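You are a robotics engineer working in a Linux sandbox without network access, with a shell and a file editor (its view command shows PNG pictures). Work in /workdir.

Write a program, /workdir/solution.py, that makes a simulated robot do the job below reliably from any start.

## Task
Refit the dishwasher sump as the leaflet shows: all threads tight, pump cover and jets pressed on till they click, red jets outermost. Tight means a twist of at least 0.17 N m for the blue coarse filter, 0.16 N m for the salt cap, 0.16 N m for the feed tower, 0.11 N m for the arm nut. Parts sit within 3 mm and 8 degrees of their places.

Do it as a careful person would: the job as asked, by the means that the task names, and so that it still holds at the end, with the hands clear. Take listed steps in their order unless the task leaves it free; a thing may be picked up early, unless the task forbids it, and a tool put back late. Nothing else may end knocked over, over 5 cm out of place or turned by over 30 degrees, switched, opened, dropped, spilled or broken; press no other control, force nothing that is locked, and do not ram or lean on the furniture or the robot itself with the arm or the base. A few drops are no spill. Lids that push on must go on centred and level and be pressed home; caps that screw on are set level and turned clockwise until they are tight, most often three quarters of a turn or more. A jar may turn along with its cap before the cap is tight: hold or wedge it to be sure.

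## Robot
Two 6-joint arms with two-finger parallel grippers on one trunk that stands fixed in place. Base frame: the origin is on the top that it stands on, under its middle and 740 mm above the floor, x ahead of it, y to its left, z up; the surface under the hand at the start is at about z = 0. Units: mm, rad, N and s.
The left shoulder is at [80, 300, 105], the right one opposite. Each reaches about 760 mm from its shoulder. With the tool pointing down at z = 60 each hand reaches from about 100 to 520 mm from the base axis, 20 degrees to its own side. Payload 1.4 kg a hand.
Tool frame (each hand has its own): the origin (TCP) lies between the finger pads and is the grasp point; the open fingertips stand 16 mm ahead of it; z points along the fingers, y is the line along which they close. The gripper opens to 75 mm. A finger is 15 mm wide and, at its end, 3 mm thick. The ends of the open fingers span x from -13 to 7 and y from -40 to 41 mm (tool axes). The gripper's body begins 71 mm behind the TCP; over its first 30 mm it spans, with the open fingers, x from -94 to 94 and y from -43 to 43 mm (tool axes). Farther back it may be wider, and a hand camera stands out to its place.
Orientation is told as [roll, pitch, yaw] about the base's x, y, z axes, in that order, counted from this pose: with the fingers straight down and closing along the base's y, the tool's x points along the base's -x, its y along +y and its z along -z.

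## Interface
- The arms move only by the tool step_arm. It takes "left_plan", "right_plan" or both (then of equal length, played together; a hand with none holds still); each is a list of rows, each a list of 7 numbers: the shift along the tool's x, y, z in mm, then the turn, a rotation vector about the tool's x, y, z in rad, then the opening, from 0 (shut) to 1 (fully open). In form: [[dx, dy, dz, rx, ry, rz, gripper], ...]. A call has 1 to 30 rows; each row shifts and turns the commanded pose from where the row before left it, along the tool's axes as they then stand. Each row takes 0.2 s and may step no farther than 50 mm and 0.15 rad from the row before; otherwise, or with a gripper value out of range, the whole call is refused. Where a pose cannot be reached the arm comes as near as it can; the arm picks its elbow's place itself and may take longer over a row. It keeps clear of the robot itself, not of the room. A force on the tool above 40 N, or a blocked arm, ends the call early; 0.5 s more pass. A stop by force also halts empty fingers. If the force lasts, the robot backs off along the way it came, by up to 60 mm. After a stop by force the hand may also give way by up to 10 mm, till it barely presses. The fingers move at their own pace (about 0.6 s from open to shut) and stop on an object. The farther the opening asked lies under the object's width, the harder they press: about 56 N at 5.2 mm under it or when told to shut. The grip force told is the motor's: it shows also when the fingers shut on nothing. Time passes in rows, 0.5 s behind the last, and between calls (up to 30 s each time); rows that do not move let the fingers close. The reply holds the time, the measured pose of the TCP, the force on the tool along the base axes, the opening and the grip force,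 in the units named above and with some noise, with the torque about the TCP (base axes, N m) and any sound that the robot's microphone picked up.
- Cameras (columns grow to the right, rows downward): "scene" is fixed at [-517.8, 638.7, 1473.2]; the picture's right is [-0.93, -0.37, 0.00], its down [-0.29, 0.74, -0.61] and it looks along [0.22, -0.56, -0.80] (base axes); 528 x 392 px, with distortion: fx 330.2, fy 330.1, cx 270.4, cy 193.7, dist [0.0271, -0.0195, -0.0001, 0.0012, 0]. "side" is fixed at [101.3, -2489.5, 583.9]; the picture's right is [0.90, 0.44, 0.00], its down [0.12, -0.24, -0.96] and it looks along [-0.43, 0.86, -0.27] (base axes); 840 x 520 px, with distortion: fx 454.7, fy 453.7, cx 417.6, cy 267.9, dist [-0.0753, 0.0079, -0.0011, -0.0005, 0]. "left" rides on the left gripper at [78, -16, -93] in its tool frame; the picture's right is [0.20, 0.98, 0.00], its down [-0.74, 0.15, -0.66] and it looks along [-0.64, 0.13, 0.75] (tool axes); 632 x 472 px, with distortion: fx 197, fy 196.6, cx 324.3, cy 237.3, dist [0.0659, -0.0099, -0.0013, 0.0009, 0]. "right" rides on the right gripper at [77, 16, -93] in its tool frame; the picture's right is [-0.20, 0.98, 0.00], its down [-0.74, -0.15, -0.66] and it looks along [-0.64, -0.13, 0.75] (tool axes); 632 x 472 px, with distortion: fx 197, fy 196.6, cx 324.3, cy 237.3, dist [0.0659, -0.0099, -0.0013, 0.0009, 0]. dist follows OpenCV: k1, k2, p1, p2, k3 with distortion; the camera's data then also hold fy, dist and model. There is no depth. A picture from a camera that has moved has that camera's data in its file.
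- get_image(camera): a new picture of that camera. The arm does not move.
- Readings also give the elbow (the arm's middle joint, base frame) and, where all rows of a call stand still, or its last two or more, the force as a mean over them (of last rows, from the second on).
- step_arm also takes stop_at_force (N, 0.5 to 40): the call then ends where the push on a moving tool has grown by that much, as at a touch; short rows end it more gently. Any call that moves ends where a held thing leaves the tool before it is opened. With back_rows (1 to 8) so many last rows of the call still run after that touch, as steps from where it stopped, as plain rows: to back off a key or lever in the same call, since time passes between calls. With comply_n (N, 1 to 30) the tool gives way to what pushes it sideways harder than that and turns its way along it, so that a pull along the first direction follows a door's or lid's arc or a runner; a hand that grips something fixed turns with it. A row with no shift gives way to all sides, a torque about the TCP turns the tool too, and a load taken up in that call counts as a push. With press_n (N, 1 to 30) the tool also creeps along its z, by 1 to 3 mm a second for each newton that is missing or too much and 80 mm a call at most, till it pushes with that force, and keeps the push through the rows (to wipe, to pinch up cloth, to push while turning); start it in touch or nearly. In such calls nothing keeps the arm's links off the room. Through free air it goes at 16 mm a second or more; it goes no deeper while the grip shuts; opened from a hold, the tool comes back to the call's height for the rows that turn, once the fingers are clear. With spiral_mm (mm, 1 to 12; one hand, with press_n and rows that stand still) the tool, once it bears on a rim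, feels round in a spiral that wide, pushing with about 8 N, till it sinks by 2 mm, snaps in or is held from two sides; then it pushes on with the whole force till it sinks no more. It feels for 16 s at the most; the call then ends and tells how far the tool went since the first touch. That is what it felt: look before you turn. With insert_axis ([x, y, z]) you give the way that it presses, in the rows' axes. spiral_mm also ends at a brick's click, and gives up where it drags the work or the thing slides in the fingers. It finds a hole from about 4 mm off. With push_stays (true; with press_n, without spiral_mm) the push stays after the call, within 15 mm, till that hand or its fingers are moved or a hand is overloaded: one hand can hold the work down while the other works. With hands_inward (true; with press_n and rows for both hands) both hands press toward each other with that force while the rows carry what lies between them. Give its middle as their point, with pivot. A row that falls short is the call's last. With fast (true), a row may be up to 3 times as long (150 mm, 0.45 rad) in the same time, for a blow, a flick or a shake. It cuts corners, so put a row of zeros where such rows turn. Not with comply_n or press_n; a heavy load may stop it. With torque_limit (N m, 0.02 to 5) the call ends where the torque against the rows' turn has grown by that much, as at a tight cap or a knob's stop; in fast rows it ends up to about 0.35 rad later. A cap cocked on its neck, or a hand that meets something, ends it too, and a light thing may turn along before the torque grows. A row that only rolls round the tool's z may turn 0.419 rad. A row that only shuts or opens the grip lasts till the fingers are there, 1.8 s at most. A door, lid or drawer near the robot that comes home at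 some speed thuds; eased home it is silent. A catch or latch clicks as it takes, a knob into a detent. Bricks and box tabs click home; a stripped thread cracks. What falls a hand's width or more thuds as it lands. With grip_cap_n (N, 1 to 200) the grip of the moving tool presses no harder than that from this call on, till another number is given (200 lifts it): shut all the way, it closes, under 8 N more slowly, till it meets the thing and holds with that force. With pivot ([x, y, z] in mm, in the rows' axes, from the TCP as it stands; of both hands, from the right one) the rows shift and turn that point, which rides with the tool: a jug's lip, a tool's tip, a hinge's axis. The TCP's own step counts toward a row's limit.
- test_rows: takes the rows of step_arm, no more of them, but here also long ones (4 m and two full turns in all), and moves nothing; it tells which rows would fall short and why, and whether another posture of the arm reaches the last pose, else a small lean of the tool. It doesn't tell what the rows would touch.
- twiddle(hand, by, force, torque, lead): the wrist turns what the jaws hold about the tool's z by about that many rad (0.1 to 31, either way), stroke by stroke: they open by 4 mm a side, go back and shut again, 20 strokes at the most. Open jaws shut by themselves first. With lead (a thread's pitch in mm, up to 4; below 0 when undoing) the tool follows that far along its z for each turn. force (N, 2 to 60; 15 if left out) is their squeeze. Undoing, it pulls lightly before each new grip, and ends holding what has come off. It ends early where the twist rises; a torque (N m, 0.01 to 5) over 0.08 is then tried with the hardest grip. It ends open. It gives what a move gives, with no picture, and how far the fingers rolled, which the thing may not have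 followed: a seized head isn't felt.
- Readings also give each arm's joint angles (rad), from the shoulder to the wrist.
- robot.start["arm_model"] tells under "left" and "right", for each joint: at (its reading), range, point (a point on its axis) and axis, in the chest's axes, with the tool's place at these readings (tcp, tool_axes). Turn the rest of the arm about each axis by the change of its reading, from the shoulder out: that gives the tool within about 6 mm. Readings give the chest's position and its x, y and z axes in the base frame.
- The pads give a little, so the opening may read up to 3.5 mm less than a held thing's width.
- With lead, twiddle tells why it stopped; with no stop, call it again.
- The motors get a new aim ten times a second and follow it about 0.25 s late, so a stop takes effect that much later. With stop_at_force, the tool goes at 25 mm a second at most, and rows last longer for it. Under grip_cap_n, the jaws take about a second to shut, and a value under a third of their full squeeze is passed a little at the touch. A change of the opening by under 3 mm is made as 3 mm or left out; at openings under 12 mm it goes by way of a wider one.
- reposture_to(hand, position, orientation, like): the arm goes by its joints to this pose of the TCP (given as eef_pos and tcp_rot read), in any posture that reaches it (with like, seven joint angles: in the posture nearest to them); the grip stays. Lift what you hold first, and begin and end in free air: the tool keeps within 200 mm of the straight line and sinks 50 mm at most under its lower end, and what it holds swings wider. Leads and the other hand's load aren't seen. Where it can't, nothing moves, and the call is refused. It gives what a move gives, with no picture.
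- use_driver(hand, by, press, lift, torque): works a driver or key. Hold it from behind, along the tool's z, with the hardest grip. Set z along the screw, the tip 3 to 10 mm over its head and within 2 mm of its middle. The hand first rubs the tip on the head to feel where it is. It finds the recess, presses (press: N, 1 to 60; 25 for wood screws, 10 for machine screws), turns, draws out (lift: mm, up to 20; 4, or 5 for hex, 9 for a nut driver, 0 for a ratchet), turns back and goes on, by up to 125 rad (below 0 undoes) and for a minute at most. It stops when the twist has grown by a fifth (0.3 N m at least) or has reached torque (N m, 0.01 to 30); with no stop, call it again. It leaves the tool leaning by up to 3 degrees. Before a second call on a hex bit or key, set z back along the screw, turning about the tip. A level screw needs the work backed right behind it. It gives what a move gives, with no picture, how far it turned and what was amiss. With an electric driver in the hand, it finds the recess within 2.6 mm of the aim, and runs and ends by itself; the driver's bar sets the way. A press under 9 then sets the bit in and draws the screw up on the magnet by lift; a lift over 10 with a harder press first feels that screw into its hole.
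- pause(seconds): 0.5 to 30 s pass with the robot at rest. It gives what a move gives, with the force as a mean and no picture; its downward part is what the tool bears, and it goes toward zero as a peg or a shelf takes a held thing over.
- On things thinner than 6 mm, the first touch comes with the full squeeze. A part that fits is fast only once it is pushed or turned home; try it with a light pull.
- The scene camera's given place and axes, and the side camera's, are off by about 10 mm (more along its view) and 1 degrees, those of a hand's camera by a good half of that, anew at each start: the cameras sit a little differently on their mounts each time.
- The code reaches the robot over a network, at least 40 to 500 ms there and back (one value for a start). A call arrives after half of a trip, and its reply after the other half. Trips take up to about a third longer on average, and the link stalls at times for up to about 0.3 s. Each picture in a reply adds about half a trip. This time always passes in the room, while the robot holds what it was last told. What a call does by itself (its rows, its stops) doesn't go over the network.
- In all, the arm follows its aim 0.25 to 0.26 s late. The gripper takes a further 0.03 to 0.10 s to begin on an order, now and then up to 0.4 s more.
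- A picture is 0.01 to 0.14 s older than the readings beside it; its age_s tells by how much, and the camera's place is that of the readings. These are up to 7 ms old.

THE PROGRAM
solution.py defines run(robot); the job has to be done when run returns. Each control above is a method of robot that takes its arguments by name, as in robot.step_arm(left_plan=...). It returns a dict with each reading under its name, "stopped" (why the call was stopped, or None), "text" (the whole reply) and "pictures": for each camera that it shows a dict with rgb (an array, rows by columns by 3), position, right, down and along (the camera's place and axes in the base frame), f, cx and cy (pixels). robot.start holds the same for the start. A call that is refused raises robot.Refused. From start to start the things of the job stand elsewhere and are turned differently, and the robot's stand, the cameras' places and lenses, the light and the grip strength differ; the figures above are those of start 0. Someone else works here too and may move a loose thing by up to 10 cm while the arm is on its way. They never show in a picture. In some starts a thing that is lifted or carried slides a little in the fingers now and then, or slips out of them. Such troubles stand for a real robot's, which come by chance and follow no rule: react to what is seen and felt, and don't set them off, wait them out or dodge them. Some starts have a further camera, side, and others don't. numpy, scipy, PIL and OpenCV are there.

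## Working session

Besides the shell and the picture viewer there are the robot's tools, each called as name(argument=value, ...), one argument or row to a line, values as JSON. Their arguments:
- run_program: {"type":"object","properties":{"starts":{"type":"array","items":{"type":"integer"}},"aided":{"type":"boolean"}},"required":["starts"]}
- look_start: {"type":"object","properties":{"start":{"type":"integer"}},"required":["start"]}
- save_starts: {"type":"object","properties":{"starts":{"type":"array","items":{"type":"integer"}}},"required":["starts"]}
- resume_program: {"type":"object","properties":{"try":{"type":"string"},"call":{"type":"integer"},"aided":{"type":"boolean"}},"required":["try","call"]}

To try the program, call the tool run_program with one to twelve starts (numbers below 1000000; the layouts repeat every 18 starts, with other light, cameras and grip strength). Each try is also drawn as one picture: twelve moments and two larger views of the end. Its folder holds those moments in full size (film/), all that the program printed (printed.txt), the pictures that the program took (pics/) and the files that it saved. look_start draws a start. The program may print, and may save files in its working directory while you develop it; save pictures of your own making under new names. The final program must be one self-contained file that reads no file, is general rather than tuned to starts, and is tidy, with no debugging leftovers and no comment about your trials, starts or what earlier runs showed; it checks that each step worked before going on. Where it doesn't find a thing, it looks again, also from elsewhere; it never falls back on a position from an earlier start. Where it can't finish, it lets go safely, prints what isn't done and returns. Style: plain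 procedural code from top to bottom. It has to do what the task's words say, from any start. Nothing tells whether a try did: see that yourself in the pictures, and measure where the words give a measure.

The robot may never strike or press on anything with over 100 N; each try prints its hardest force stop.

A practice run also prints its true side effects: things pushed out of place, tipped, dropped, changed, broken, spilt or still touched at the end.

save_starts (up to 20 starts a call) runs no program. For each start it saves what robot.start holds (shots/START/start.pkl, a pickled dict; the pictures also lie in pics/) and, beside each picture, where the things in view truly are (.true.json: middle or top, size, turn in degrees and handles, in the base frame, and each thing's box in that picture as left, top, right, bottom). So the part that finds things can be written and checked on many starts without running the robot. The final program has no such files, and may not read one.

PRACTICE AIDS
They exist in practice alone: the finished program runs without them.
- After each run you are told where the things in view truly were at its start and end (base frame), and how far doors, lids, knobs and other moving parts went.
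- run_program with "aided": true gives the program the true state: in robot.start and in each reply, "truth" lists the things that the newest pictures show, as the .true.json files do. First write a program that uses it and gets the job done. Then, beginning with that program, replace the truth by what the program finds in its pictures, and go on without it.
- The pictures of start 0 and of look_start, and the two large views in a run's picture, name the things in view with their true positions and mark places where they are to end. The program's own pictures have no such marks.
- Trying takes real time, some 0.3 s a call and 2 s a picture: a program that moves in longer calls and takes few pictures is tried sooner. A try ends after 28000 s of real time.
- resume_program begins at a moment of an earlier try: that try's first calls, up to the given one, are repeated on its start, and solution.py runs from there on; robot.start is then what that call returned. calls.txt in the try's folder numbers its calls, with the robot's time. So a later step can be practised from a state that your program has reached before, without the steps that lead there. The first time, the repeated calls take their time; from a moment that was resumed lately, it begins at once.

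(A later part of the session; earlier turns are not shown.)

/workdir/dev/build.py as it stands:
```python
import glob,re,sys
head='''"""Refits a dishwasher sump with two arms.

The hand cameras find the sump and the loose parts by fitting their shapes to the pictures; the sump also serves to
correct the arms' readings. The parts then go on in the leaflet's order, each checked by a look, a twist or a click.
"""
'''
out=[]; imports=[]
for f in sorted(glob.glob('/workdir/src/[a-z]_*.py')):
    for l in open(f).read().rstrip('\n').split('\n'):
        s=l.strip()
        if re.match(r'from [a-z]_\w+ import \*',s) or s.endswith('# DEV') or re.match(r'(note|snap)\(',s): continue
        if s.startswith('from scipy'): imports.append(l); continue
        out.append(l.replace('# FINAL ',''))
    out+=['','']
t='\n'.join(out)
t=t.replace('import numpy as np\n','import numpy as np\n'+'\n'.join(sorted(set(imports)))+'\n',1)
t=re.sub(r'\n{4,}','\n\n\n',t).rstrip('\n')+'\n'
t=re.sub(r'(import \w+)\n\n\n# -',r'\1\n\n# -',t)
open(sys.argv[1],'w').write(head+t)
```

run_program(
  starts=[2034,2035,2036,2037,2039,2041,2043,2044,2046,2050],
  aided=true,
)

```text
start 2034: the program ran to its end; ended at 466 s after 209 calls; force stops 0; side effects: sump arm is still touched; picture: runs/030_start2034/film.png
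truly, at the start (base frame, mm): pump impeller middle [161.0, -72.0, 14.0], turned -9.0 degrees; flat sieve middle [433.0, 245.0, 19.0], turned -90.0 degrees; fine filter middle [470.0, 400.0, 32.0], turned 94.0 degrees; salt strainer middle [317.0, -173.0, 24.0], turned 37.0 degrees; spray arm middle [246.0, 10.0, 24.0], turned -90.0 degrees; pump cover middle [283.0, -309.0, 28.0], turned 149.0 degrees; blue coarse filter middle [325.0, 415.0, 37.0], turned -168.0 degrees; salt cap middle [392.0, -378.0, 27.0], turned -151.0 degrees; feed tower middle [318.0, 303.0, 28.0], turned 155.0 degrees; arm nut middle [179.0, 157.0, 10.0], turned 12.0 degrees; red jet middle [482.0, -201.0, 20.0], turned -147.0 degrees; green jet middle [449.0, -273.0, 20.0], turned 165.0 degrees; green jet middle [324.0, -235.0, 20.0], turned -23.0 degrees; red jet middle [529.0, -340.0, 9.0], turned -134.0 degrees; dishwasher sump middle [400.0, 10.0, 32.0], turned -90.0 degrees; red tea towel middle [366.0, -581.0, 25.0], its own corners [[510.0, -597.0, 1.0], [363.0, -517.0, 3.0], [269.0, -660.0, 1.0], [381.0, -652.0, 1.0]], 21% lying open
truly, at the end (base frame, mm): pump impeller middle [161.0, -72.0, 14.0], turned -9.0 degrees; flat sieve middle [433.0, 245.0, 19.0], turned -90.0 degrees; fine filter middle [470.0, 400.0, 32.0], turned 94.0 degrees; salt strainer middle [317.0, -173.0, 24.0], turned 37.0 degrees; yellow bearing ring middle [253.0, 245.0, 26.0], turned -90.0 degrees; spray arm middle [422.0, 10.0, 114.0], turned -105.0 degrees; pump cover middle [283.0, -309.0, 28.0], turned 149.0 degrees; blue coarse filter middle [325.0, 415.0, 37.0], turned -168.0 degrees; salt cap middle [392.0, -378.0, 27.0], turned -151.0 degrees; feed tower middle [320.0, 306.0, 28.0],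 turned 71.0 degrees; arm nut middle [179.0, 157.0, 10.0], turned 12.0 degrees; red jet middle [482.0, -201.0, 20.0], turned -147.0 degrees; green jet middle [449.0, -273.0, 20.0], turned 165.0 degrees; red jet middle [529.0, -340.0, 9.0], turned -134.0 degrees; dishwasher sump middle [400.0, 10.0, 32.0], turned -90.0 degrees; beige work board middle [358.0, 10.0, 11.0], turned -90.0 degrees
spray arm: it slipped out of the fingers
spray arm: it slipped out of the fingers
spray arm: it does not sit on its seat
Stopped: end
Not done: flat sieve, salt strainer, impeller, fine filter, pump cover, salt cap, coarse filter, feed tower, bearing ring, spray arm, arm nut, green jet, green jet, red jet, red jet

start 2035: the program ran to its end; ended at 449 s after 224 calls; force stops 0; side effects: sump arm is still touched; picture: runs/030_start2035/film.png
truly, at the start (base frame, mm): pump impeller middle [201.0, -411.0, 20.0], turned 35.0 degrees; flat sieve middle [433.0, 195.0, 19.0], turned -90.0 degrees; fine filter middle [475.0, 325.0, 32.0], turned -108.0 degrees; salt strainer middle [343.0, -255.0, 24.0], turned -90.0 degrees; spray arm middle [148.0, -7.0, 13.0], turned -76.0 degrees; pump cover middle [222.0, -213.0, 28.0], turned -46.0 degrees; blue coarse filter middle [322.0, 345.0, 37.0], turned 117.0 degrees; salt cap middle [455.0, -359.0, 27.0], turned -46.0 degrees; feed tower middle [335.0, 194.0, 28.0], turned -105.0 degrees; arm nut middle [195.0, 244.0, 10.0], turned -82.0 degrees; red jet middle [386.0, -218.0, 20.0], turned 171.0 degrees; green jet middle [491.0, -470.0, 9.0], turned -136.0 degrees; green jet middle [434.0, -440.0, 20.0], turned 76.0 degrees; red jet middle [382.0, -426.0, 20.0], turned -26.0 degrees; dishwasher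 sump middle [400.0, -40.0, 32.0], turned -90.0 degrees; beige work board middle [358.0, -40.0, 11.0], turned -90.0 degrees
truly, at the end (base frame, mm): pump impeller middle [201.0, -411.0, 19.0], turned 35.0 degrees; flat sieve middle [433.0, 195.0, 19.0], turned -90.0 degrees; fine filter middle [475.0, 325.0, 32.0], turned -108.0 degrees; salt strainer middle [343.0, -255.0, 24.0], turned -90.0 degrees; yellow bearing ring middle [253.0, 195.0, 26.0], turned -90.0 degrees; spray arm middle [418.0, -57.0, 185.0], turned -90.0 degrees; pump cover middle [222.0, -213.0, 28.0], turned -46.0 degrees; blue coarse filter middle [322.0, 345.0, 37.0], turned 117.0 degrees; salt cap middle [455.0, -359.0, 27.0], turned -46.0 degrees; feed tower middle [332.0, 195.0, 28.0], turned 172.0 degrees; arm nut middle [195.0, 244.0, 10.0], turned -82.0 degrees; red jet middle [382.0, -426.0, 20.0], turned -26.0 degrees; dishwasher sump middle [400.0, -40.0, 32.0], turned -90.0 degrees; beige work board middle [358.0, -40.0, 11.0], turned -90.0 degrees; sump leaflet middle [633.0, -40.0, 133.0], turned -90.0 degrees
spray arm: it slipped out of the fingers
spray arm: it does not sit on its seat
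spray arm: it does not sit on its seat
Stopped: end
Not done: flat sieve, salt strainer, impeller, fine filter, pump cover, salt cap, coarse filter, feed tower, bearing ring, spray arm, arm nut, green jet, green jet, red jet, red jet

start 2036: the program ran to its end; ended at 482 s after 216 calls; force stops 0; side effects: sump arm is still touched; picture: runs/030_start2036/film.png
truly, at the start (base frame, mm): pump impeller middle [172.0, 42.0, 14.0], turned -60.0 degrees; flat sieve middle [457.0, 384.0, 19.0], turned -167.0 degrees; fine filter middle [409.0, 556.0, 32.0], turned 12.0 degrees; salt strainer middle [301.0, -32.0, 24.0], turned -158.0 degrees; yellow bearing ring middle [253.0, 395.0, 26.0], turned -90.0 degrees; spray arm middle [246.0, 160.0, 24.0], turned -90.0 degrees; pump cover middle [194.0, -142.0, 23.0], turned -112.0 degrees; blue coarse filter middle [323.0, 541.0, 37.0], turned -46.0 degrees; salt cap middle [442.0, -273.0, 22.0], turned -70.0 degrees; feed tower middle [356.0, 422.0, 28.0], turned -21.0 degrees; arm nut middle [181.0, 375.0, 10.0], turned -178.0 degrees; green jet middle [306.0, -180.0, 20.0], turned -93.0 degrees; green jet middle [461.0, -196.0, 20.0], turned 93.0 degrees; red jet middle [497.0, -106.0, 20.0], turned 113.0 degrees; red tea towel middle [366.0, -431.0, 25.0], its own corners [[510.0, -447.0, 1.0], [363.0, -367.0, 3.0], [269.0, -510.0, 1.0], [381.0, -502.0, 1.0]], 21% lying open; outlet tee middle [346.0, -286.0, -231.0], turned -90.0 degrees
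truly, at the end (base frame, mm): pump impeller middle [172.0, 42.0, 14.0], turned -60.0 degrees; flat sieve middle [457.0, 384.0, 19.0], turned -167.0 degrees; fine filter middle [409.0, 556.0, 32.0], turned 12.0 degrees; salt strainer middle [301.0, -32.0, 24.0], turned -158.0 degrees; yellow bearing ring middle [253.0, 395.0, 26.0], turned -90.0 degrees; spray arm middle [417.0, 174.0, 185.0], turned -74.0 degrees; pump cover middle [194.0, -142.0, 23.0], turned -112.0 degrees; blue coarse filter middle [323.0, 541.0, 37.0], turned -46.0 degrees; salt cap middle [442.0, -274.0, 22.0], turned -70.0 degrees; feed tower middle [357.0, 425.0, 28.0], turned 61.0 degrees; arm nut middle [181.0, 375.0, 10.0], turned -178.0 degrees; red jet middle [389.0, -16.0, 20.0], turned 134.0 degrees; green jet middle [306.0, -180.0, 20.0], turned -93.0 degrees; dishwasher sump middle [400.0, 160.0, 32.0], turned -90.0 degrees; beige work board middle [358.0, 160.0, 11.0], turned -90.0 degrees; sump leaflet middle [633.0, 160.0, 133.0], turned -90.0 degrees
spray arm: it slipped out of the fingers
spray arm: it does not sit on its seat
spray arm: it does not sit on its seat
Stopped: end
Not done: flat sieve, salt strainer, impeller, fine filter, pump cover, salt cap, coarse filter, feed tower, bearing ring, spray arm, arm nut, green jet, green jet, red jet, red jet

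start 2037: the program ran to its end; ended at 501 s after 266 calls; force stops 1, the hardest at 40 N; side effects: sump arm is still touched; picture: runs/030_start2037/film.png
truly, at the start (base frame, mm): pump impeller middle [242.0, -329.0, 25.0], turned 81.0 degrees; flat sieve middle [457.0, 352.0, 19.0], turned 98.0 degrees; fine filter middle [355.0, 427.0, 32.0], turned -156.0 degrees; salt strainer middle [362.0, -157.0, 24.0], turned -11.0 degrees; yellow bearing ring middle [253.0, 295.0, 26.0], turned -90.0 degrees; spray arm middle [186.0, 78.0, 13.0], turned -92.0 degrees; pump cover middle [188.0, -228.0, 22.0], turned 21.0 degrees; blue coarse filter middle [488.0, 473.0, 37.0], turned -164.0 degrees; salt cap middle [479.0, -262.0, 27.0], turned -28.0 degrees; feed tower middle [347.0, 349.0, 28.0], turned -45.0 degrees; arm nut middle [280.0, 345.0, 21.0], turned 127.0 degrees; red jet middle [415.0, -136.0, 20.0], turned -15.0 degrees; green jet middle [419.0, -218.0, 20.0], turned -80.0 degrees; green jet middle [306.0, -320.0, 20.0], turned -106.0 degrees; red jet middle [412.0, -368.0, 9.0], turned -54.0 degrees; dishwasher sump middle [400.0, 60.0, 32.0], turned -90.0 degrees
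truly, at the end (base frame, mm): pump impeller middle [242.0, -329.0, 25.0], turned 81.0 degrees; flat sieve middle [457.0, 352.0, 19.0], turned 98.0 degrees; fine filter middle [355.0, 427.0, 32.0], turned -157.0 degrees; salt strainer middle [362.0, -157.0, 24.0], turned -11.0 degrees; yellow bearing ring middle [253.0, 295.0, 26.0], turned -90.0 degrees; spray arm middle [412.0, 71.0, 181.0], turned -75.0 degrees; pump cover middle [187.0, -228.0, 22.0], turned 21.0 degrees; blue coarse filter middle [488.0, 473.0, 37.0], turned -164.0 degrees; salt cap middle [479.0, -262.0, 27.0], turned -28.0 degrees; feed tower middle [350.0, 351.0, 28.0], turned 38.0 degrees; arm nut middle [280.0, 345.0, 21.0], turned 127.0 degrees; red jet middle [415.0, -136.0, 20.0], turned -16.0 degrees; green jet middle [419.0, -218.0, 20.0], turned -80.0 degrees; green jet middle [306.0, -320.0, 20.0], turned -107.0 degrees; red jet middle [412.0, -368.0, 9.0], turned -54.0 degrees; dishwasher sump middle [400.0, 60.0, 32.0], turned -90.0 degrees
spray arm: it slipped out of the fingers
spray arm: it slipped out of the fingers
spray arm: it slipped out of the fingers
spray arm: it does not sit on its seat
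spray arm: it does not sit on its seat
Stopped: end
Not done: flat sieve, salt strainer, impeller, fine filter, pump cover, salt cap, coarse filter, feed tower, bearing ring, spray arm, arm nut, green jet, green jet, red jet, red jet

start 2039: the program ran to its end; ended at 441 s after 234 calls; force stops 0; side effects: sump arm is still touched; picture: runs/030_start2039/film.png
truly, at the start (base frame, mm): pump impeller middle [172.0, -58.0, 14.0], turned 38.0 degrees; flat sieve middle [341.0, 406.0, 19.0], turned -81.0 degrees; fine filter middle [515.0, 441.0, 28.0], turned 2.0 degrees; salt strainer middle [343.0, -55.0, 24.0], turned -90.0 degrees; yellow bearing ring middle [253.0, 395.0, 26.0], turned -90.0 degrees; spray arm middle [219.0, 177.0, 24.0], turned -90.0 degrees; pump cover middle [272.0, -220.0, 28.0], turned 151.0 degrees; blue coarse filter middle [377.0, 517.0, 37.0], turned -167.0 degrees; salt cap middle [426.0, -273.0, 22.0], turned -164.0 degrees; feed tower middle [532.0, 716.0, 17.0], turned 68.0 degrees; arm nut middle [162.0, 392.0, 10.0], turned 143.0 degrees; red jet middle [458.0, -14.0, 20.0], turned -77.0 degrees; green jet middle [523.0, -206.0, 9.0], turned -63.0 degrees; green jet middle [298.0, -76.0, 20.0], turned 138.0 degrees; red jet middle [392.0, -139.0, 20.0], turned -171.0 degrees; red tea towel middle [366.0, -431.0, 25.0], its own corners [[510.0, -447.0, 1.0], [363.0, -367.0, 3.0], [269.0, -510.0, 1.0], [381.0, -502.0, 1.0]], 21% lying open
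truly, at the end (base frame, mm): pump impeller middle [172.0, -58.0, 14.0], turned 38.0 degrees; flat sieve middle [341.0, 406.0, 19.0], turned -81.0 degrees; fine filter middle [515.0, 441.0, 28.0], turned 2.0 degrees; salt strainer middle [343.0, -55.0, 24.0], turned -90.0 degrees; yellow bearing ring middle [253.0, 395.0, 26.0], turned -90.0 degrees; spray arm middle [417.0, 173.0, 183.0], turned -75.0 degrees; pump cover middle [272.0, -220.0, 28.0], turned 151.0 degrees; blue coarse filter middle [377.0, 517.0, 37.0], turned -167.0 degrees; salt cap middle [426.0, -273.0, 22.0], turned -164.0 degrees; feed tower middle [532.0, 716.0, 17.0], turned 68.0 degrees; red jet middle [458.0, -14.0, 20.0], turned -77.0 degrees; green jet middle [523.0, -206.0, 9.0], turned -63.0 degrees; green jet middle [298.0, -76.0, 20.0], turned 138.0 degrees; red jet middle [392.0, -139.0, 20.0], turned -171.0 degrees; dishwasher sump middle [400.0, 160.0, 32.0], turned -90.0 degrees; beige work board middle [358.0, 160.0, 11.0], turned -90.0 degrees
spray arm: it slipped out of the fingers
spray arm: it slipped out of the fingers
spray arm: it slipped out of the fingers
spray arm: it does not sit on its seat
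spray arm: it does not sit on its seat
Stopped: end
Not done: flat sieve, salt strainer, impeller, fine filter, pump cover, salt cap, coarse filter, feed tower, bearing ring, spray arm, arm nut, green jet, green jet, red jet, red jet

start 2041: the program ran to its end; ended at 494 s after 193 calls; force stops 0; side effects: sump arm is still touched; picture: runs/030_start2041/film.png
truly, at the start (base frame, mm): pump impeller middle [162.0, 85.0, 14.0], turned -43.0 degrees; flat sieve middle [433.0, 295.0, 19.0], turned -90.0 degrees; fine filter middle [403.0, 390.0, 32.0], turned -173.0 degrees; salt strainer middle [399.0, -123.0, 24.0], turned -135.0 degrees; yellow bearing ring middle [253.0, 295.0, 26.0], turned -90.0 degrees; spray arm middle [246.0, 60.0, 24.0], turned -90.0 degrees; pump cover middle [172.0, -84.0, 17.0], turned 2.0 degrees; blue coarse filter middle [294.0, 459.0, 37.0], turned -37.0 degrees; salt cap middle [479.0, -350.0, 27.0], turned -159.0 degrees; feed tower middle [502.0, 470.0, 27.0], turned 47.0 degrees; arm nut middle [148.0, 312.0, 10.0], turned 9.0 degrees; red jet middle [456.0, -105.0, 20.0], turned 26.0 degrees; green jet middle [401.0, -170.0, 20.0], turned -90.0 degrees; red jet middle [410.0, -378.0, 9.0], turned -36.0 degrees; dishwasher sump middle [400.0, 60.0, 32.0], turned -90.0 degrees; red tea towel middle [366.0, -531.0, 25.0], its own corners [[510.0, -547.0, 1.0], [363.0, -467.0, 3.0], [269.0, -610.0, 1.0], [381.0, -602.0, 1.0]], 21% lying open
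truly, at the end (base frame, mm): pump impeller middle [162.0, 85.0, 14.0], turned -43.0 degrees; flat sieve middle [433.0, 295.0, 19.0], turned -90.0 degrees; fine filter middle [403.0, 390.0, 32.0], turned -173.0 degrees; salt strainer middle [399.0, -123.0, 24.0], turned -135.0 degrees; yellow bearing ring middle [253.0, 295.0, 26.0], turned -90.0 degrees; spray arm middle [277.0, 41.0, 66.0], turned -86.0 degrees; pump cover middle [172.0, -84.0, 17.0], turned 2.0 degrees; blue coarse filter middle [294.0, 459.0, 37.0], turned -37.0 degrees; salt cap middle [479.0, -350.0, 27.0], turned -159.0 degrees; feed tower middle [502.0, 470.0, 27.0], turned 47.0 degrees; arm nut middle [148.0, 312.0, 10.0], turned 9.0 degrees; beige work board middle [358.0, 60.0, 11.0], turned -90.0 degrees; dishwasher sump middle [400.0, 60.0, 32.0], turned -90.0 degrees; sump leaflet middle [623.0, 67.0, 133.0], turned -91.0 degrees; trap nut middle [181.0, -37.0, -273.0], turned -90.0 degrees; waste gasket middle [181.0, 55.0, -270.0], turned -90.0 degrees
spray arm: it slipped out of the fingers
spray arm: it slipped out of the fingers
Stopped: end
Not done: flat sieve, salt strainer, impeller, fine filter, pump cover, salt cap, coarse filter, feed tower, bearing ring, spray arm, arm nut, green jet, green jet, red jet, red jet

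start 2043: the program ran to its end; ended at 581 s after 258 calls; force stops 0; side effects: sump arm is still touched; picture: runs/030_start2043/film.png
truly, at the start (base frame, mm): pump impeller middle [171.0, 58.0, 14.0], turned 110.0 degrees; flat sieve middle [432.0, 308.0, 19.0], turned 95.0 degrees; fine filter middle [436.0, 492.0, 27.0], turned -69.0 degrees; salt strainer middle [348.0, -116.0, 24.0], turned -10.0 degrees; spray arm middle [246.0, 60.0, 24.0], turned -90.0 degrees; pump cover middle [251.0, -193.0, 28.0], turned 141.0 degrees; blue coarse filter middle [326.0, 473.0, 37.0], turned -173.0 degrees; salt cap middle [507.0, -357.0, 22.0], turned -42.0 degrees; feed tower middle [333.0, 315.0, 63.0], turned -90.0 degrees; arm nut middle [198.0, 400.0, 15.0], turned -47.0 degrees; red jet middle [492.0, -158.0, 20.0], turned -155.0 degrees; green jet middle [348.0, -209.0, 20.0], turned -46.0 degrees; green jet middle [411.0, -251.0, 20.0], turned -47.0 degrees; red jet middle [404.0, -298.0, 20.0], turned -149.0 degrees; dishwasher sump middle [400.0, 60.0, 32.0], turned -90.0 degrees; red tea towel middle [366.0, -531.0, 25.0], its own corners [[510.0, -547.0, 1.0], [363.0, -467.0, 3.0], [269.0, -610.0, 1.0], [381.0, -602.0, 1.0]], 21% lying open
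truly, at the end (base frame, mm): pump impeller middle [171.0, 58.0, 14.0], turned 110.0 degrees; flat sieve middle [432.0, 308.0, 19.0], turned 95.0 degrees; fine filter middle [436.0, 492.0, 27.0], turned -69.0 degrees; salt strainer middle [348.0, -116.0, 24.0], turned -10.0 degrees; spray arm middle [420.0, 73.0, 184.0], turned -92.0 degrees; pump cover middle [251.0, -193.0, 28.0], turned 141.0 degrees; blue coarse filter middle [326.0, 473.0, 37.0], turned -173.0 degrees; salt cap middle [507.0, -357.0, 22.0], turned -42.0 degrees; feed tower middle [333.0, 315.0, 63.0], turned -90.0 degrees; arm nut middle [198.0, 400.0, 15.0], turned -47.0 degrees; green jet middle [348.0, -209.0, 20.0], turned -46.0 degrees; dishwasher sump middle [400.0, 60.0, 32.0], turned -90.0 degrees; beige work board middle [358.0, 60.0, 11.0], turned -90.0 degrees; sump leaflet middle [621.0, 54.0, 133.0], turned -91.0 degrees; red tea towel middle [366.0, -531.0, 25.0], its own corners [[510.0, -547.0, 1.0], [363.0, -467.0, 3.0], [269.0, -610.0, 1.0], [381.0, -602.0, 1.0]], 21% lying open
spray arm: it slipped out of the fingers
spray arm: it slipped out of the fingers
spray arm: it slipped out of the fingers
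spray arm: it does not sit on its seat
Stopped: end
Not done: flat sieve, salt strainer, impeller, fine filter, pump cover, salt cap, coarse filter, feed tower, bearing ring, spray arm, arm nut, green jet, green jet, red jet, red jet

start 2044: the program ran to its end; ended at 492 s after 264 calls; force stops 0; side effects: sump arm is still touched; picture: runs/030_start2044/film.png
truly, at the start (base frame, mm): pump impeller middle [150.0, -11.0, 14.0], turned -157.0 degrees; flat sieve middle [445.0, 534.0, 19.0], turned 174.0 degrees; fine filter middle [327.0, 572.0, 32.0], turned 163.0 degrees; salt strainer middle [313.0, -36.0, 24.0], turned 102.0 degrees; yellow bearing ring middle [253.0, 395.0, 26.0], turned -90.0 degrees; spray arm middle [230.0, 127.0, 24.0], turned 95.0 degrees; pump cover middle [279.0, -157.0, 28.0], turned 86.0 degrees; blue coarse filter middle [462.0, 396.0, 37.0], turned -50.0 degrees; salt cap middle [437.0, -201.0, 27.0], turned -30.0 degrees; feed tower middle [343.0, 475.0, 28.0], turned -89.0 degrees; arm nut middle [182.0, 459.0, 10.0], turned 107.0 degrees; red jet middle [514.0, -42.0, 9.0], turned 101.0 degrees; green jet middle [477.0, -269.0, 9.0], turned -76.0 degrees; green jet middle [353.0, -252.0, 20.0], turned 15.0 degrees; red jet middle [377.0, -209.0, 20.0], turned -66.0 degrees; red tea towel middle [366.0, -431.0, 25.0], its own corners [[510.0, -447.0, 1.0], [363.0, -367.0, 3.0], [269.0, -510.0, 1.0], [381.0, -502.0, 1.0]], 21% lying open
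truly, at the end (base frame, mm): pump impeller middle [150.0, -11.0, 14.0], turned -157.0 degrees; flat sieve middle [445.0, 534.0, 19.0], turned 174.0 degrees; fine filter middle [327.0, 572.0, 32.0], turned 163.0 degrees; salt strainer middle [313.0, -36.0, 24.0], turned 102.0 degrees; yellow bearing ring middle [253.0, 395.0, 26.0], turned -90.0 degrees; spray arm middle [415.0, 169.0, 186.0], turned 105.0 degrees; pump cover middle [279.0, -157.0, 28.0], turned 86.0 degrees; blue coarse filter middle [462.0, 396.0, 37.0], turned -50.0 degrees; salt cap middle [437.0, -201.0, 27.0], turned -30.0 degrees; feed tower middle [339.0, 474.0, 28.0], turned -173.0 degrees; arm nut middle [182.0, 459.0, 10.0], turned 107.0 degrees; green jet middle [353.0, -252.0, 20.0], turned 15.0 degrees; red jet middle [377.0, -209.0, 20.0], turned -66.0 degrees; dishwasher sump middle [400.0, 160.0, 32.0], turned -90.0 degrees; beige work board middle [358.0, 160.0, 11.0], turned -90.0 degrees; sump leaflet middle [633.0, 160.0, 133.0], turned -90.0 degrees
spray arm: it slipped out of the fingers
spray arm: it does not sit on its seat
spray arm: it does not sit on its seat
spray arm: it does not sit on its seat
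spray arm: it does not sit on its seat
Stopped: end
Not done: flat sieve, salt strainer, impeller, fine filter, pump cover, salt cap, coarse filter, feed tower, bearing ring, spray arm, arm nut, green jet, green jet, red jet, red jet

start 2046: the program ran to its end; ended at 481 s after 188 calls; force stops 0; side effects: sump arm is still touched; picture: runs/030_start2046/film.png
truly, at the start (base frame, mm): pump impeller middle [177.0, 23.0, 14.0], turned 60.0 degrees; flat sieve middle [433.0, 395.0, 19.0], turned -90.0 degrees; fine filter middle [358.0, 622.0, 23.0], turned 174.0 degrees; salt strainer middle [343.0, -55.0, 24.0], turned -90.0 degrees; yellow bearing ring middle [253.0, 395.0, 26.0], turned -90.0 degrees; spray arm middle [246.0, 160.0, 24.0], turned -90.0 degrees; pump cover middle [218.0, -155.0, 28.0], turned 154.0 degrees; blue coarse filter middle [301.0, 487.0, 37.0], turned 17.0 degrees; salt cap middle [509.0, -234.0, 25.0], turned -136.0 degrees; feed tower middle [333.0, 415.0, 63.0], turned -90.0 degrees; arm nut middle [170.0, 335.0, 10.0], turned -109.0 degrees; red jet middle [451.0, -48.0, 20.0], turned -102.0 degrees; green jet middle [343.0, -143.0, 20.0], turned 85.0 degrees; green jet middle [413.0, -86.0, 20.0], turned 169.0 degrees; red jet middle [313.0, -218.0, 20.0], turned 42.0 degrees; red tea towel middle [366.0, -431.0, 25.0], its own corners [[510.0, -447.0, 1.0], [363.0, -367.0, 3.0], [269.0, -510.0, 1.0], [381.0, -502.0, 1.0]], 21% lying open
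truly, at the end (base frame, mm): pump impeller middle [177.0, 23.0, 14.0], turned 60.0 degrees; flat sieve middle [433.0, 395.0, 19.0], turned -90.0 degrees; fine filter middle [358.0, 622.0, 23.0], turned 174.0 degrees; salt strainer middle [343.0, -55.0, 24.0], turned -90.0 degrees; yellow bearing ring middle [253.0, 395.0, 26.0], turned -90.0 degrees; spray arm middle [319.0, 193.0, 84.0], turned 74.0 degrees; pump cover middle [218.0, -155.0, 28.0], turned 154.0 degrees; blue coarse filter middle [301.0, 487.0, 37.0], turned 17.0 degrees; salt cap middle [509.0, -234.0, 25.0], turned -136.0 degrees; feed tower middle [333.0, 415.0, 63.0], turned -90.0 degrees; arm nut middle [170.0, 335.0, 10.0], turned -109.0 degrees; red jet middle [451.0, -48.0, 20.0], turned -102.0 degrees; beige work board middle [358.0, 160.0, 11.0], turned -90.0 degrees; dishwasher sump middle [400.0, 160.0, 32.0], turned -90.0 degrees; red tea towel middle [366.0, -431.0, 25.0], its own corners [[510.0, -447.0, 1.0], [363.0, -367.0, 3.0], [269.0, -510.0, 1.0], [381.0, -502.0, 1.0]], 21% lying open; sump leaflet middle [628.0, 173.0, 133.0], turned -89.0 degrees
spray arm: it slipped out of the fingers
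spray arm: it slipped out of the fingers
spray arm: it slipped out of the fingers
Stopped: end
Not done: flat sieve, salt strainer, impeller, fine filter, pump cover, salt cap, coarse filter, feed tower, bearing ring, spray arm, arm nut, green jet, green jet, red jet, red jet

start 2050: the program ran to its end; ended at 507 s after 228 calls; force stops 0; side effects: sump arm is still touched; picture: runs/030_start2050/film.png
truly, at the start (base frame, mm): pump impeller middle [203.0, -3.0, 21.0], turned 178.0 degrees; flat sieve middle [433.0, 495.0, 19.0], turned -90.0 degrees; fine filter middle [521.0, 641.0, 27.0], turned -149.0 degrees; salt strainer middle [450.0, 64.0, 24.0], turned 55.0 degrees; yellow bearing ring middle [253.0, 495.0, 26.0], turned -90.0 degrees; spray arm middle [217.0, 317.0, 24.0], turned -89.0 degrees; pump cover middle [194.0, -74.0, 23.0], turned -68.0 degrees; blue coarse filter middle [403.0, 705.0, 22.0], turned 36.0 degrees; salt cap middle [344.0, -11.0, 27.0], turned -4.0 degrees; feed tower middle [331.0, 593.0, 28.0], turned 106.0 degrees; arm nut middle [176.0, 508.0, 10.0], turned -97.0 degrees; red jet middle [521.0, 49.0, 8.0], turned 88.0 degrees; green jet middle [482.0, 2.0, 20.0], turned 141.0 degrees; green jet middle [407.0, -168.0, 9.0], turned -139.0 degrees; red jet middle [416.0, -101.0, 20.0], turned -25.0 degrees; dishwasher sump middle [400.0, 260.0, 32.0], turned -90.0 degrees
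truly, at the end (base frame, mm): pump impeller middle [203.0, -3.0, 20.0], turned 179.0 degrees; flat sieve middle [433.0, 495.0, 19.0], turned -90.0 degrees; fine filter middle [521.0, 641.0, 27.0], turned -149.0 degrees; salt strainer middle [450.0, 64.0, 24.0], turned 55.0 degrees; yellow bearing ring middle [253.0, 495.0, 26.0], turned -90.0 degrees; spray arm middle [413.0, 269.0, 185.0], turned -60.0 degrees; pump cover middle [194.0, -74.0, 23.0], turned -68.0 degrees; blue coarse filter middle [403.0, 705.0, 22.0], turned 36.0 degrees; salt cap middle [344.0, -11.0, 27.0], turned -4.0 degrees; feed tower middle [328.0, 592.0, 28.0], turned -172.0 degrees; arm nut middle [176.0, 508.0, 10.0], turned -97.0 degrees; green jet middle [482.0, 2.0, 20.0], turned 141.0 degrees; green jet middle [407.0, -168.0, 9.0], turned -139.0 degrees; red jet middle [416.0, -101.0, 20.0], turned -25.0 degrees; dishwasher sump middle [400.0, 260.0, 32.0], turned -90.0 degrees; beige work board middle [358.0, 260.0, 11.0], turned -90.0 degrees
spray arm: it slipped out of the fingers
spray arm: it slipped out of the fingers
spray arm: it does not sit on its seat
spray arm: it does not sit on its seat
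Stopped: end
Not done: flat sieve, salt strainer, impeller, fine filter, pump cover, salt cap, coarse filter, feed tower, bearing ring, spray arm, arm nut, green jet, green jet, red jet, red jet
```

```bash
cd /workdir; ls runs | tail -5; ls runs/030*/ | head -30; cat dev/w2.py | head -40
```

```text
030_start2041
030_start2043
030_start2044
030_start2046
030_start2050
runs/030_start2034/:
calls.txt
film
film.png
job151.pkl
job24.pkl
job40.pkl
job89.pkl
log.txt
pics
printed.txt
snaps
solution.py

runs/030_start2035/:
calls.txt
film
film.png
job108.pkl
job171.pkl
job24.pkl
job41.pkl
log.txt
pics
printed.txt
snaps
solution.py

runs/030_start2036/:
calls.txt
import re,glob
for d in sorted(glob.glob('/workdir/runs/029_start*')):
    L=open(d+'/log.txt').read().split('\n')
    for i,l in enumerate(L):
        if l.startswith('DROP'):
            keep=next(x for x in L[i:] if x.startswith('KEEP'))
            t=[x for x in L[i:i+14] if 'inspect' in x and 'true [' in x]
            j=next((k for k in range(i+1,len(L)) if L[k].startswith(('  plan','TRACE'))),len(L)-1)
            n=sum(x.startswith('  inspect') for x in L[i:j])
            print(d[-4:],l[5:30],keep,re.sub(r'.*?(p\d+).* true (\[.*?\] tilt \d+ yaw \S+).*',r'\1 \2',t[0]) if t else None,'looks',n,L[j][:24])
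```

```bash
cd /workdir; for d in runs/030*; do echo "== $d"; grep -i "rolling\|way up\|DROP\|put down\|not done\|Not done\|cut" $d/log.txt | cut -c1-220 | head -30; done | head -200
```

```text
== runs/030_start2034
DROP spray arm travel row 5 of 6 call 38
  way up ((0.00 0) (0.65 182))
DROP spray arm travel row 3 of 4 call 87
  way up ((0.72 211) (0.00 0))
  way up ((0.68 161) (0.00 0))
== runs/030_start2035
DROP spray arm travel row 9 of 9 call 39
  way up ((0.71 214) (0.00 0))
  way up ((0.65 212) (0.47 20))
  way up ((0.72 211) (0.00 0))
== runs/030_start2036
DROP spray arm travel row 5 of 6 call 38
  way up ((0.74 211) (0.43 16))
  way up ((0.62 144) (0.00 0))
  way up ((0.73 211) (0.00 0))
== runs/030_start2037
DROP spray arm travel row 2 of 8 call 40
  way up ((0.67 176) (0.00 0))
DROP spray arm travel row 2 of 8 call 66
  way up ((0.70 177) (0.00 0))
DROP spray arm travel row 6 of 8 call 116
  way up ((0.69 182) (0.00 0))
  way up ((0.00 0) (0.60 166))
  way up ((0.69 185) (0.00 0))
== runs/030_start2039
DROP spray arm travel row 3 of 7 call 38
  way up ((0.63 213) (0.00 0))
DROP spray arm travel row 5 of 6 call 63
  way up ((0.66 203) (0.00 0))
DROP spray arm travel row 6 of 6 call 112
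  way up ((0.00 0) (0.74 159))
  way up ((0.73 178) (0.00 0))
== runs/030_start2041
DROP spray arm travel row 3 of 6 call 37
  way up ((0.55 18) (0.60 213))
  rolling 1 1.05 22 [255.6 46.3 28.7] 50.42 G [-4.6 -20.2 9.4] 18.40 z [0.0 0.4 -0.9]
  put down 0 [255.6 46.3 28.7] 50.42 0.46
  way up ((0.75 204) (0.43 12))
DROP spray arm travel row 3 of 6 call 147
  way up ((0.70 205) (0.00 0))
== runs/030_start2043
DROP spray arm travel row 4 of 6 call 38
  way up ((0.70 194) (0.00 0))
DROP spray arm travel row 4 of 6 call 86
  way up ((0.68 144) (0.00 0))
DROP spray arm travel row 4 of 4 call 136
  way up ((0.73 212) (0.00 0))
  way up ((0.69 151) (0.00 0))
== runs/030_start2044
DROP spray arm travel row 7 of 7 call 38
  way up ((0.69 185) (0.00 0))
  way up ((0.67 177) (0.37 18))
  way up ((0.00 0) (0.74 203))
  way up ((0.74 195) (0.00 0))
  way up ((0.64 160) (0.00 0))
== runs/030_start2046
DROP spray arm travel row 3 of 6 call 40
  way up ((0.69 116) (0.33 98))
  rolling 0 1.33 19 [241.9 170.1 28.7] 50.42 G [6.4 -18.9 9.4] 18.40 z [0.0 -0.4 -0.9]
  put down 0 [241.9 170.1 28.7] 50.42 0.32
  way up ((0.77 131) (0.00 0))
DROP spray arm travel row 3 of 6 call 117
  way up ((0.67 186) (0.00 0))
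DROP spray arm travel row 4 of 6 call 165
  way up ((0.68 190) (0.00 0))
== runs/030_start2050
DROP spray arm travel row 7 of 8 call 39
  way up ((0.74 178) (0.00 0))
DROP spray arm travel row 2 of 4 call 86
  way up ((0.73 212) (0.00 0))
  way up ((0.71 206) (0.00 0))
```

```bash
cd /workdir; for s in 2041 2046; do echo "== $s"; grep -n "" runs/030_start$s/log.txt | cut -c1-200 | sed -n '1,400p' | grep -A28 "DROP" | head -70; cat runs/030_start$s/printed.txt | tail -3; done
```

```text
== 2041
19:DROP spray arm travel row 3 of 6 call 37
20:SETBACK spray arm it slipped out of the fingers
21:KEEP 39
22:    sump 0 318 0.65 [-0.2 -0.4 0.2]
23:    sump 0 256 0.71 [-0.8 -0.6 0.1]
24:    sump 0 339 0.63 [-0.5 -0.4 0.1]
25:    sump 0 317 0.63 [-0.6 -0.4 0.1]
26:  inspect [358.5 44.1 47.3] left ((0.12 [366.1 52.7 53.8] 0.83) (0.11 [370.3 45.3 47.8] 0.58) (0.11 [366.1 44.6 51.5] 0.75) (0.10 [370.8 40.3 53.9] 0.15))
27:      #6 p21 inspect 0.12: mine-true [94.6 -1.1 19.8] true [276.0, 58.0, 34.0] tilt 90 yaw -91.0 [-1.0, 68.0]
28:      #7 p21 inspect 0.12: mine-true [94.6 -1.1 19.8] true [276.0, 58.0, 34.0] tilt 90 yaw -91.0 [-1.0, 68.0]
29:    sump 0 171 0.68 [-0.5 -0.5 0.1]
30:    sump 0 280 0.67 [-0.5 -0.5 0.1]
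31:    sump 0 165 0.66 [-0.7 -0.5 0.1]
32:    sump 0 189 0.61 [-0.6 -0.4 0.1]
33:    sump 0 23 0.37 [-0.6 -0.4 0.1]
34:    sump 0 0 0.00 [-0.6 -0.4 0.1]
35:    sump 0 98 0.70 [-0.6 -0.3 0.1]
36:    sump 0 275 0.64 [-0.6 -0.2 0.1]
37:    sump 0 179 0.65 [-0.6 -0.2 0.1]
38:    sump 0 153 0.64 [-0.5 -0.2 0.1]
39:    sump 0 0 0.00 [-0.5 -0.2 0.1]
40:    sump 0 0 0.00 [-0.5 -0.2 0.1]
41:    sump 0 222 0.60 [-0.6 -0.2 0.1]
42:    sump 0 191 0.72 [-0.5 -0.1 0.1]
43:  inspect [484.0 -38.6 46.4] left ((0.21 [501.5 -39.0 28.0] 134.43) (0.20 [501.3 -41.6 28.2] 134.62) (0.20 [500.7 -55.4 28.6] 134.79) (0.19 [501.1 -57.0 28.1] 134.61))
44:      #8 p35 inspect 0.21: mine-true [229.7 -93.4 -6.0] true [276.0, 58.0, 34.0] tilt 90 yaw -91.0 [-1.0, 68.0]
45:      #9 p35 inspect 0.21: mine-true [229.7 -93.4 -6.0] true [276.0, 58.0, 34.0] tilt 90 yaw -91.0 [-1.0, 68.0]
46:    sump 0 244 0.64 [-0.7 -0.1 0.1]
47:    sump 0 297 0.65 [-0.7 -0.1 0.1]
--
114:DROP spray arm travel row 3 of 6 call 147
115:SETBACK spray arm it slipped out of the fingers
116:KEEP 149
117:    sump 0 299 0.65 [-0.8 -1.3 -0.1]
118:    sump 0 299 0.60 [-0.6 -0.8 0.0]
119:    sump 0 326 0.60 [-0.7 -0.7 0.1]
120:    sump 0 322 0.57 [-0.5 -0.7 0.1]
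121:  inspect [355.8 49.2 47.3] left ((0.14 [361.9 41.0 55.2] 0.14) (0.10 [371.5 39.9 47.3] 1.17) (0.10 [370.3 43.4 48.8] 1.10) (0.09 [323.7 54.5 42.1] 7.64))
122:      #27 p68 inspect 0.14: mine-true [79.2 -12.6 20.2] true [287.0, 58.0, 35.0] tilt 36 yaw -85.0 [3.0, 66.0]
123:      #28 p68 inspect 0.14: mine-true [79.2 -12.6 20.2] true [287.0, 58.0, 35.0] tilt 36 yaw -85.0 [3.0, 66.0]
124:    sump 0 196 0.62 [-0.4 -0.7 0.1]
125:    sump 0 289 0.62 [-0.4 -0.7 0.1]
126:    sump 0 183 0.57 [-0.4 -0.6 0.1]
127:    sump 0 185 0.55 [-0.3 -0.6 0.1]
128:    sump 0 21 0.35 [-0.3 -0.6 0.1]
129:    sump 0 0 0.00 [-0.3 -0.6 0.1]
130:    sump 0 92 0.70 [-0.4 -0.5 0.1]
131:    sump 0 275 0.60 [-0.4 -0.5 0.1]
132:    sump 0 171 0.56 [-0.4 -0.5 0.1]
133:    sump 0 163 0.59 [-0.4 -0.5 0.1]
134:    sump 0 0 0.00 [-0.4 -0.5 0.1]
135:    sump 0 0 0.00 [-0.4 -0.5 0.1]
136:  by edges 0.67 [282.0 52.9 34.6]
137:    sump 0 351 0.60 [-0.5 -0.6 0.1]
138:    sump 0 379 0.62 [-0.6 -0.6 0.0]
139:      #29 p82 fallen 0.67: mine-true [-0.3 -0.5 -0.8] true [287.0, 58.0, 35.0] tilt 36 yaw -85.0 [3.0, 66.0]
140:      #30 p82 fallen 0.67: mine-true [-0.3 -0.5 -0.8] true [287.0, 58.0, 35.0] tilt 36 yaw -85.0 [3.0, 66.0]
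141:  way up ((0.70 205) (0.00 0))
142:  plan right 3.78 lean 35.00 32.60 joints (1.09 -0.03 2.42 -0.11 0.11 -0.83) False
spray arm: it slipped out of the fingers
Stopped: end
Not done: flat sieve, salt strainer, impeller, fine filter, pump cover, salt cap, coarse filter, feed tower, bearing ring, spray arm, arm nut, green jet, green jet, red jet, red jet
== 2046
19:DROP spray arm travel row 3 of 6 call 40
20:SETBACK spray arm it slipped out of the fingers
21:KEEP 42
22:    sump 0 314 0.67 [0.1 -0.3 0.3]
23:    sump 0 310 0.69 [-0.2 -0.2 0.3]
24:    sump 0 347 0.67 [0.1 -0.3 0.2]
25:    sump 0 347 0.69 [0.1 -0.7 0.2]
26:  inspect [361.4 157.0 47.4] right ((0.11 [346.8 164.7 63.1] 20.81) (0.09 [346.0 176.4 56.7] 14.43) (0.09 [364.7 162.9 50.4] 0.60) (0.09 [360.8 163.0 54.2] 13.76))
27:      #6 p21 inspect 0.11: mine-true [73.3 3.4 29.1] true [272.0, 162.0, 34.0] tilt 90 yaw -89.0 [-1.0, 68.0]
28:      #7 p21 inspect 0.11: mine-true [73.3 3.4 29.1] true [272.0, 162.0, 34.0] tilt 90 yaw -89.0 [-1.0, 68.0]
29:    sump 0 304 0.70 [0.1 -0.6 0.2]
30:    sump 0 331 0.66 [0.3 -0.7 0.1]
31:  inspect [272.7 194.0 35.1] right ((0.26 [264.6 158.5 60.3] 136.60) (0.25 [280.5 159.6 45.6] 136.54) (0.25 [289.5 156.1 44.9] 41.63) (0.23 [266.6 150.5 58.5] 136.45))
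32:      #8 p23 inspect 0.26: mine-true [-9.1 -2.6 26.3] true [272.0, 162.0, 34.0] tilt 90 yaw -89.0 [-1.0, 68.0]
33:      #9 p23 inspect 0.26: mine-true [-9.1 -2.6 26.3] true [272.0, 162.0, 34.0] tilt 90 yaw -89.0 [-1.0, 68.0]
34:    sump 0 285 0.66 [0.3 -0.4 0.2]
35:    sump 0 319 0.65 [0.2 -0.4 0.2]
36:    sump 0 255 0.66 [0.1 -0.3 0.2]
37:    sump 0 197 0.63 [0.1 -0.2 0.1]
38:    sump 0 114 0.61 [0.0 -0.2 0.2]
39:    sump 0 0 0.00 [0.0 -0.2 0.2]
40:    sump 0 47 0.75 [0.0 -0.2 0.2]
41:    sump 0 236 0.71 [0.1 -0.3 0.2]
42:    sump 0 162 0.68 [0.1 -0.2 0.2]
43:    sump 0 168 0.69 [0.1 -0.2 0.2]
44:    sump 0 0 0.00 [0.1 -0.2 0.2]
45:    sump 0 0 0.00 [0.1 -0.2 0.2]
46:    sump 0 394 0.70 [0.0 -0.1 0.2]
47:    sump 0 360 0.70 [-0.0 -0.1 0.1]
--
87:DROP spray arm travel row 3 of 6 call 117
88:SETBACK spray arm it slipped out of the fingers
89:KEEP 119
90:    sump 0 338 0.66 [-0.1 -0.8 0.4]
91:    sump 0 305 0.68 [-0.0 -1.0 0.3]
92:    sump 0 350 0.62 [0.2 -1.1 0.2]
93:    sump 0 381 0.63 [0.1 -0.9 0.2]
94:  inspect [353.3 162.6 47.1] left ((0.11 [317.2 161.4 69.3] 16.36) (0.08 [317.4 156.1 65.6] 18.82) (0.07 [333.5 158.8 50.9] 19.55) (0.06 [332.2 159.7 66.1] 23.07))
95:      #21 p50 inspect 0.11: mine-true [33.8 -7.6 36.3] true [282.0, 170.0, 33.0] tilt 30 yaw 92.0 [7.0, 59.0]
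96:      #22 p50 inspect 0.11: mine-true [33.8 -7.6 36.3] true [282.0, 170.0, 33.0] tilt 30 yaw 92.0 [7.0, 59.0]
97:    sump 0 259 0.67 [0.0 -0.6 0.2]
98:    sump 0 314 0.63 [-0.1 -0.6 0.2]
99:    sump 0 248 0.66 [-0.0 -0.6 0.2]
100:    sump 0 212 0.62 [-0.1 -0.7 0.2]
101:    sump 0 122 0.61 [-0.1 -0.6 0.2]
102:    sump 0 0 0.00 [-0.1 -0.6 0.2]
103:    sump 0 50 0.73 [-0.1 -0.6 0.2]
104:    sump 0 236 0.66 [0.0 -0.6 0.2]
105:    sump 0 160 0.64 [-0.0 -0.6 0.2]
106:    sump 0 157 0.68 [-0.0 -0.6 0.2]
107:    sump 0 0 0.00 [-0.0 -0.6 0.2]
108:    sump 0 0 0.00 [-0.0 -0.6 0.2]
109:  by edges 0.68 [282.3 169.3 33.8]
110:    sump 0 297 0.65 [-0.0 -0.5 0.2]
111:    sump 0 382 0.64 [-0.1 -0.5 0.2]
112:      #23 p64 fallen 0.59: mine-true [-0.3 0.2 0.0] true [282.0, 170.0, 33.0] tilt 30 yaw 92.0 [7.0, 59.0]
113:      #24 p64 fallen 0.59: mine-true [-0.3 0.2 0.0] true [282.0, 170.0, 33.0] tilt 30 yaw 92.0 [7.0, 59.0]
114:  way up ((0.67 186) (0.00 0))
115:  plan right 4.01 lean 45.00 32.60 joints (1.15 0.27 2.11 -0.18 -0.03 -0.64) False
--
126:DROP spray arm travel row 4 of 6 call 165
127:SETBACK spray arm it slipped out of the fingers
128:KEEP 167
129:    sump 0 325 0.58 [-0.3 -0.5 0.2]
130:    sump 0 365 0.66 [-0.5 -0.6 0.2]
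131:    sump 0 365 0.65 [-0.1 -0.1 0.2]
132:    sump 0 307 0.65 [-0.2 -0.4 0.2]
133:  on seat snug [0.2 -0.9 1.8] 0.27 free [-7.1 -1.3 2.6] 18.17 0.31 583 miss 1.23
134:      #28 p71 seat 0.27: mine-true [108.4 -24.7 72.1] true [314.0, 184.0, 48.0] tilt 0 yaw 74.0 [35.0, 60.0]
135:  inspect [404.7 174.0 49.4] right ((0.13 [407.6 212.2 64.3] 14.80) (0.11 [377.5 158.8 52.2] 13.02) (0.10 [401.0 181.0 57.1] 17.60) (0.09 [378.0 157.5 55.9] 10.12))
spray arm: it slipped out of the fingers
Stopped: end
Not done: flat sieve, salt strainer, impeller, fine filter, pump cover, salt cap, coarse filter, feed tower, bearing ring, spray arm, arm nut, green jet, green jet, red jet, red jet
```

```bash
cd /workdir; python dev/build.py tmp/solution_11.py; python dev/lint.py tmp/solution_11.py; wc tmp/solution_11.py tmp/solution_021.py; diff -rq src tmp/src_ctx11a
```

```text
unused top: ['run']
unused fields: set()
long lines: [] lines 2178
  2178  15077 106826 tmp/solution_11.py
  2035  13944  98812 tmp/solution_021.py
  4213  29021 205638 total
Files src/__pycache__/g_finding.cpython-313.pyc and tmp/src_ctx11a/__pycache__/g_finding.cpython-313.pyc differ
Files src/__pycache__/h_planning.cpython-313.pyc and tmp/src_ctx11a/__pycache__/h_planning.cpython-313.pyc differ
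Files src/__pycache__/i_handling.cpython-313.pyc and tmp/src_ctx11a/__pycache__/i_handling.cpython-313.pyc differ
Files src/g_finding.py and tmp/src_ctx11a/g_finding.py differ
Files src/h_planning.py and tmp/src_ctx11a/h_planning.py differ
Files src/i_handling.py and tmp/src_ctx11a/i_handling.py differ
```

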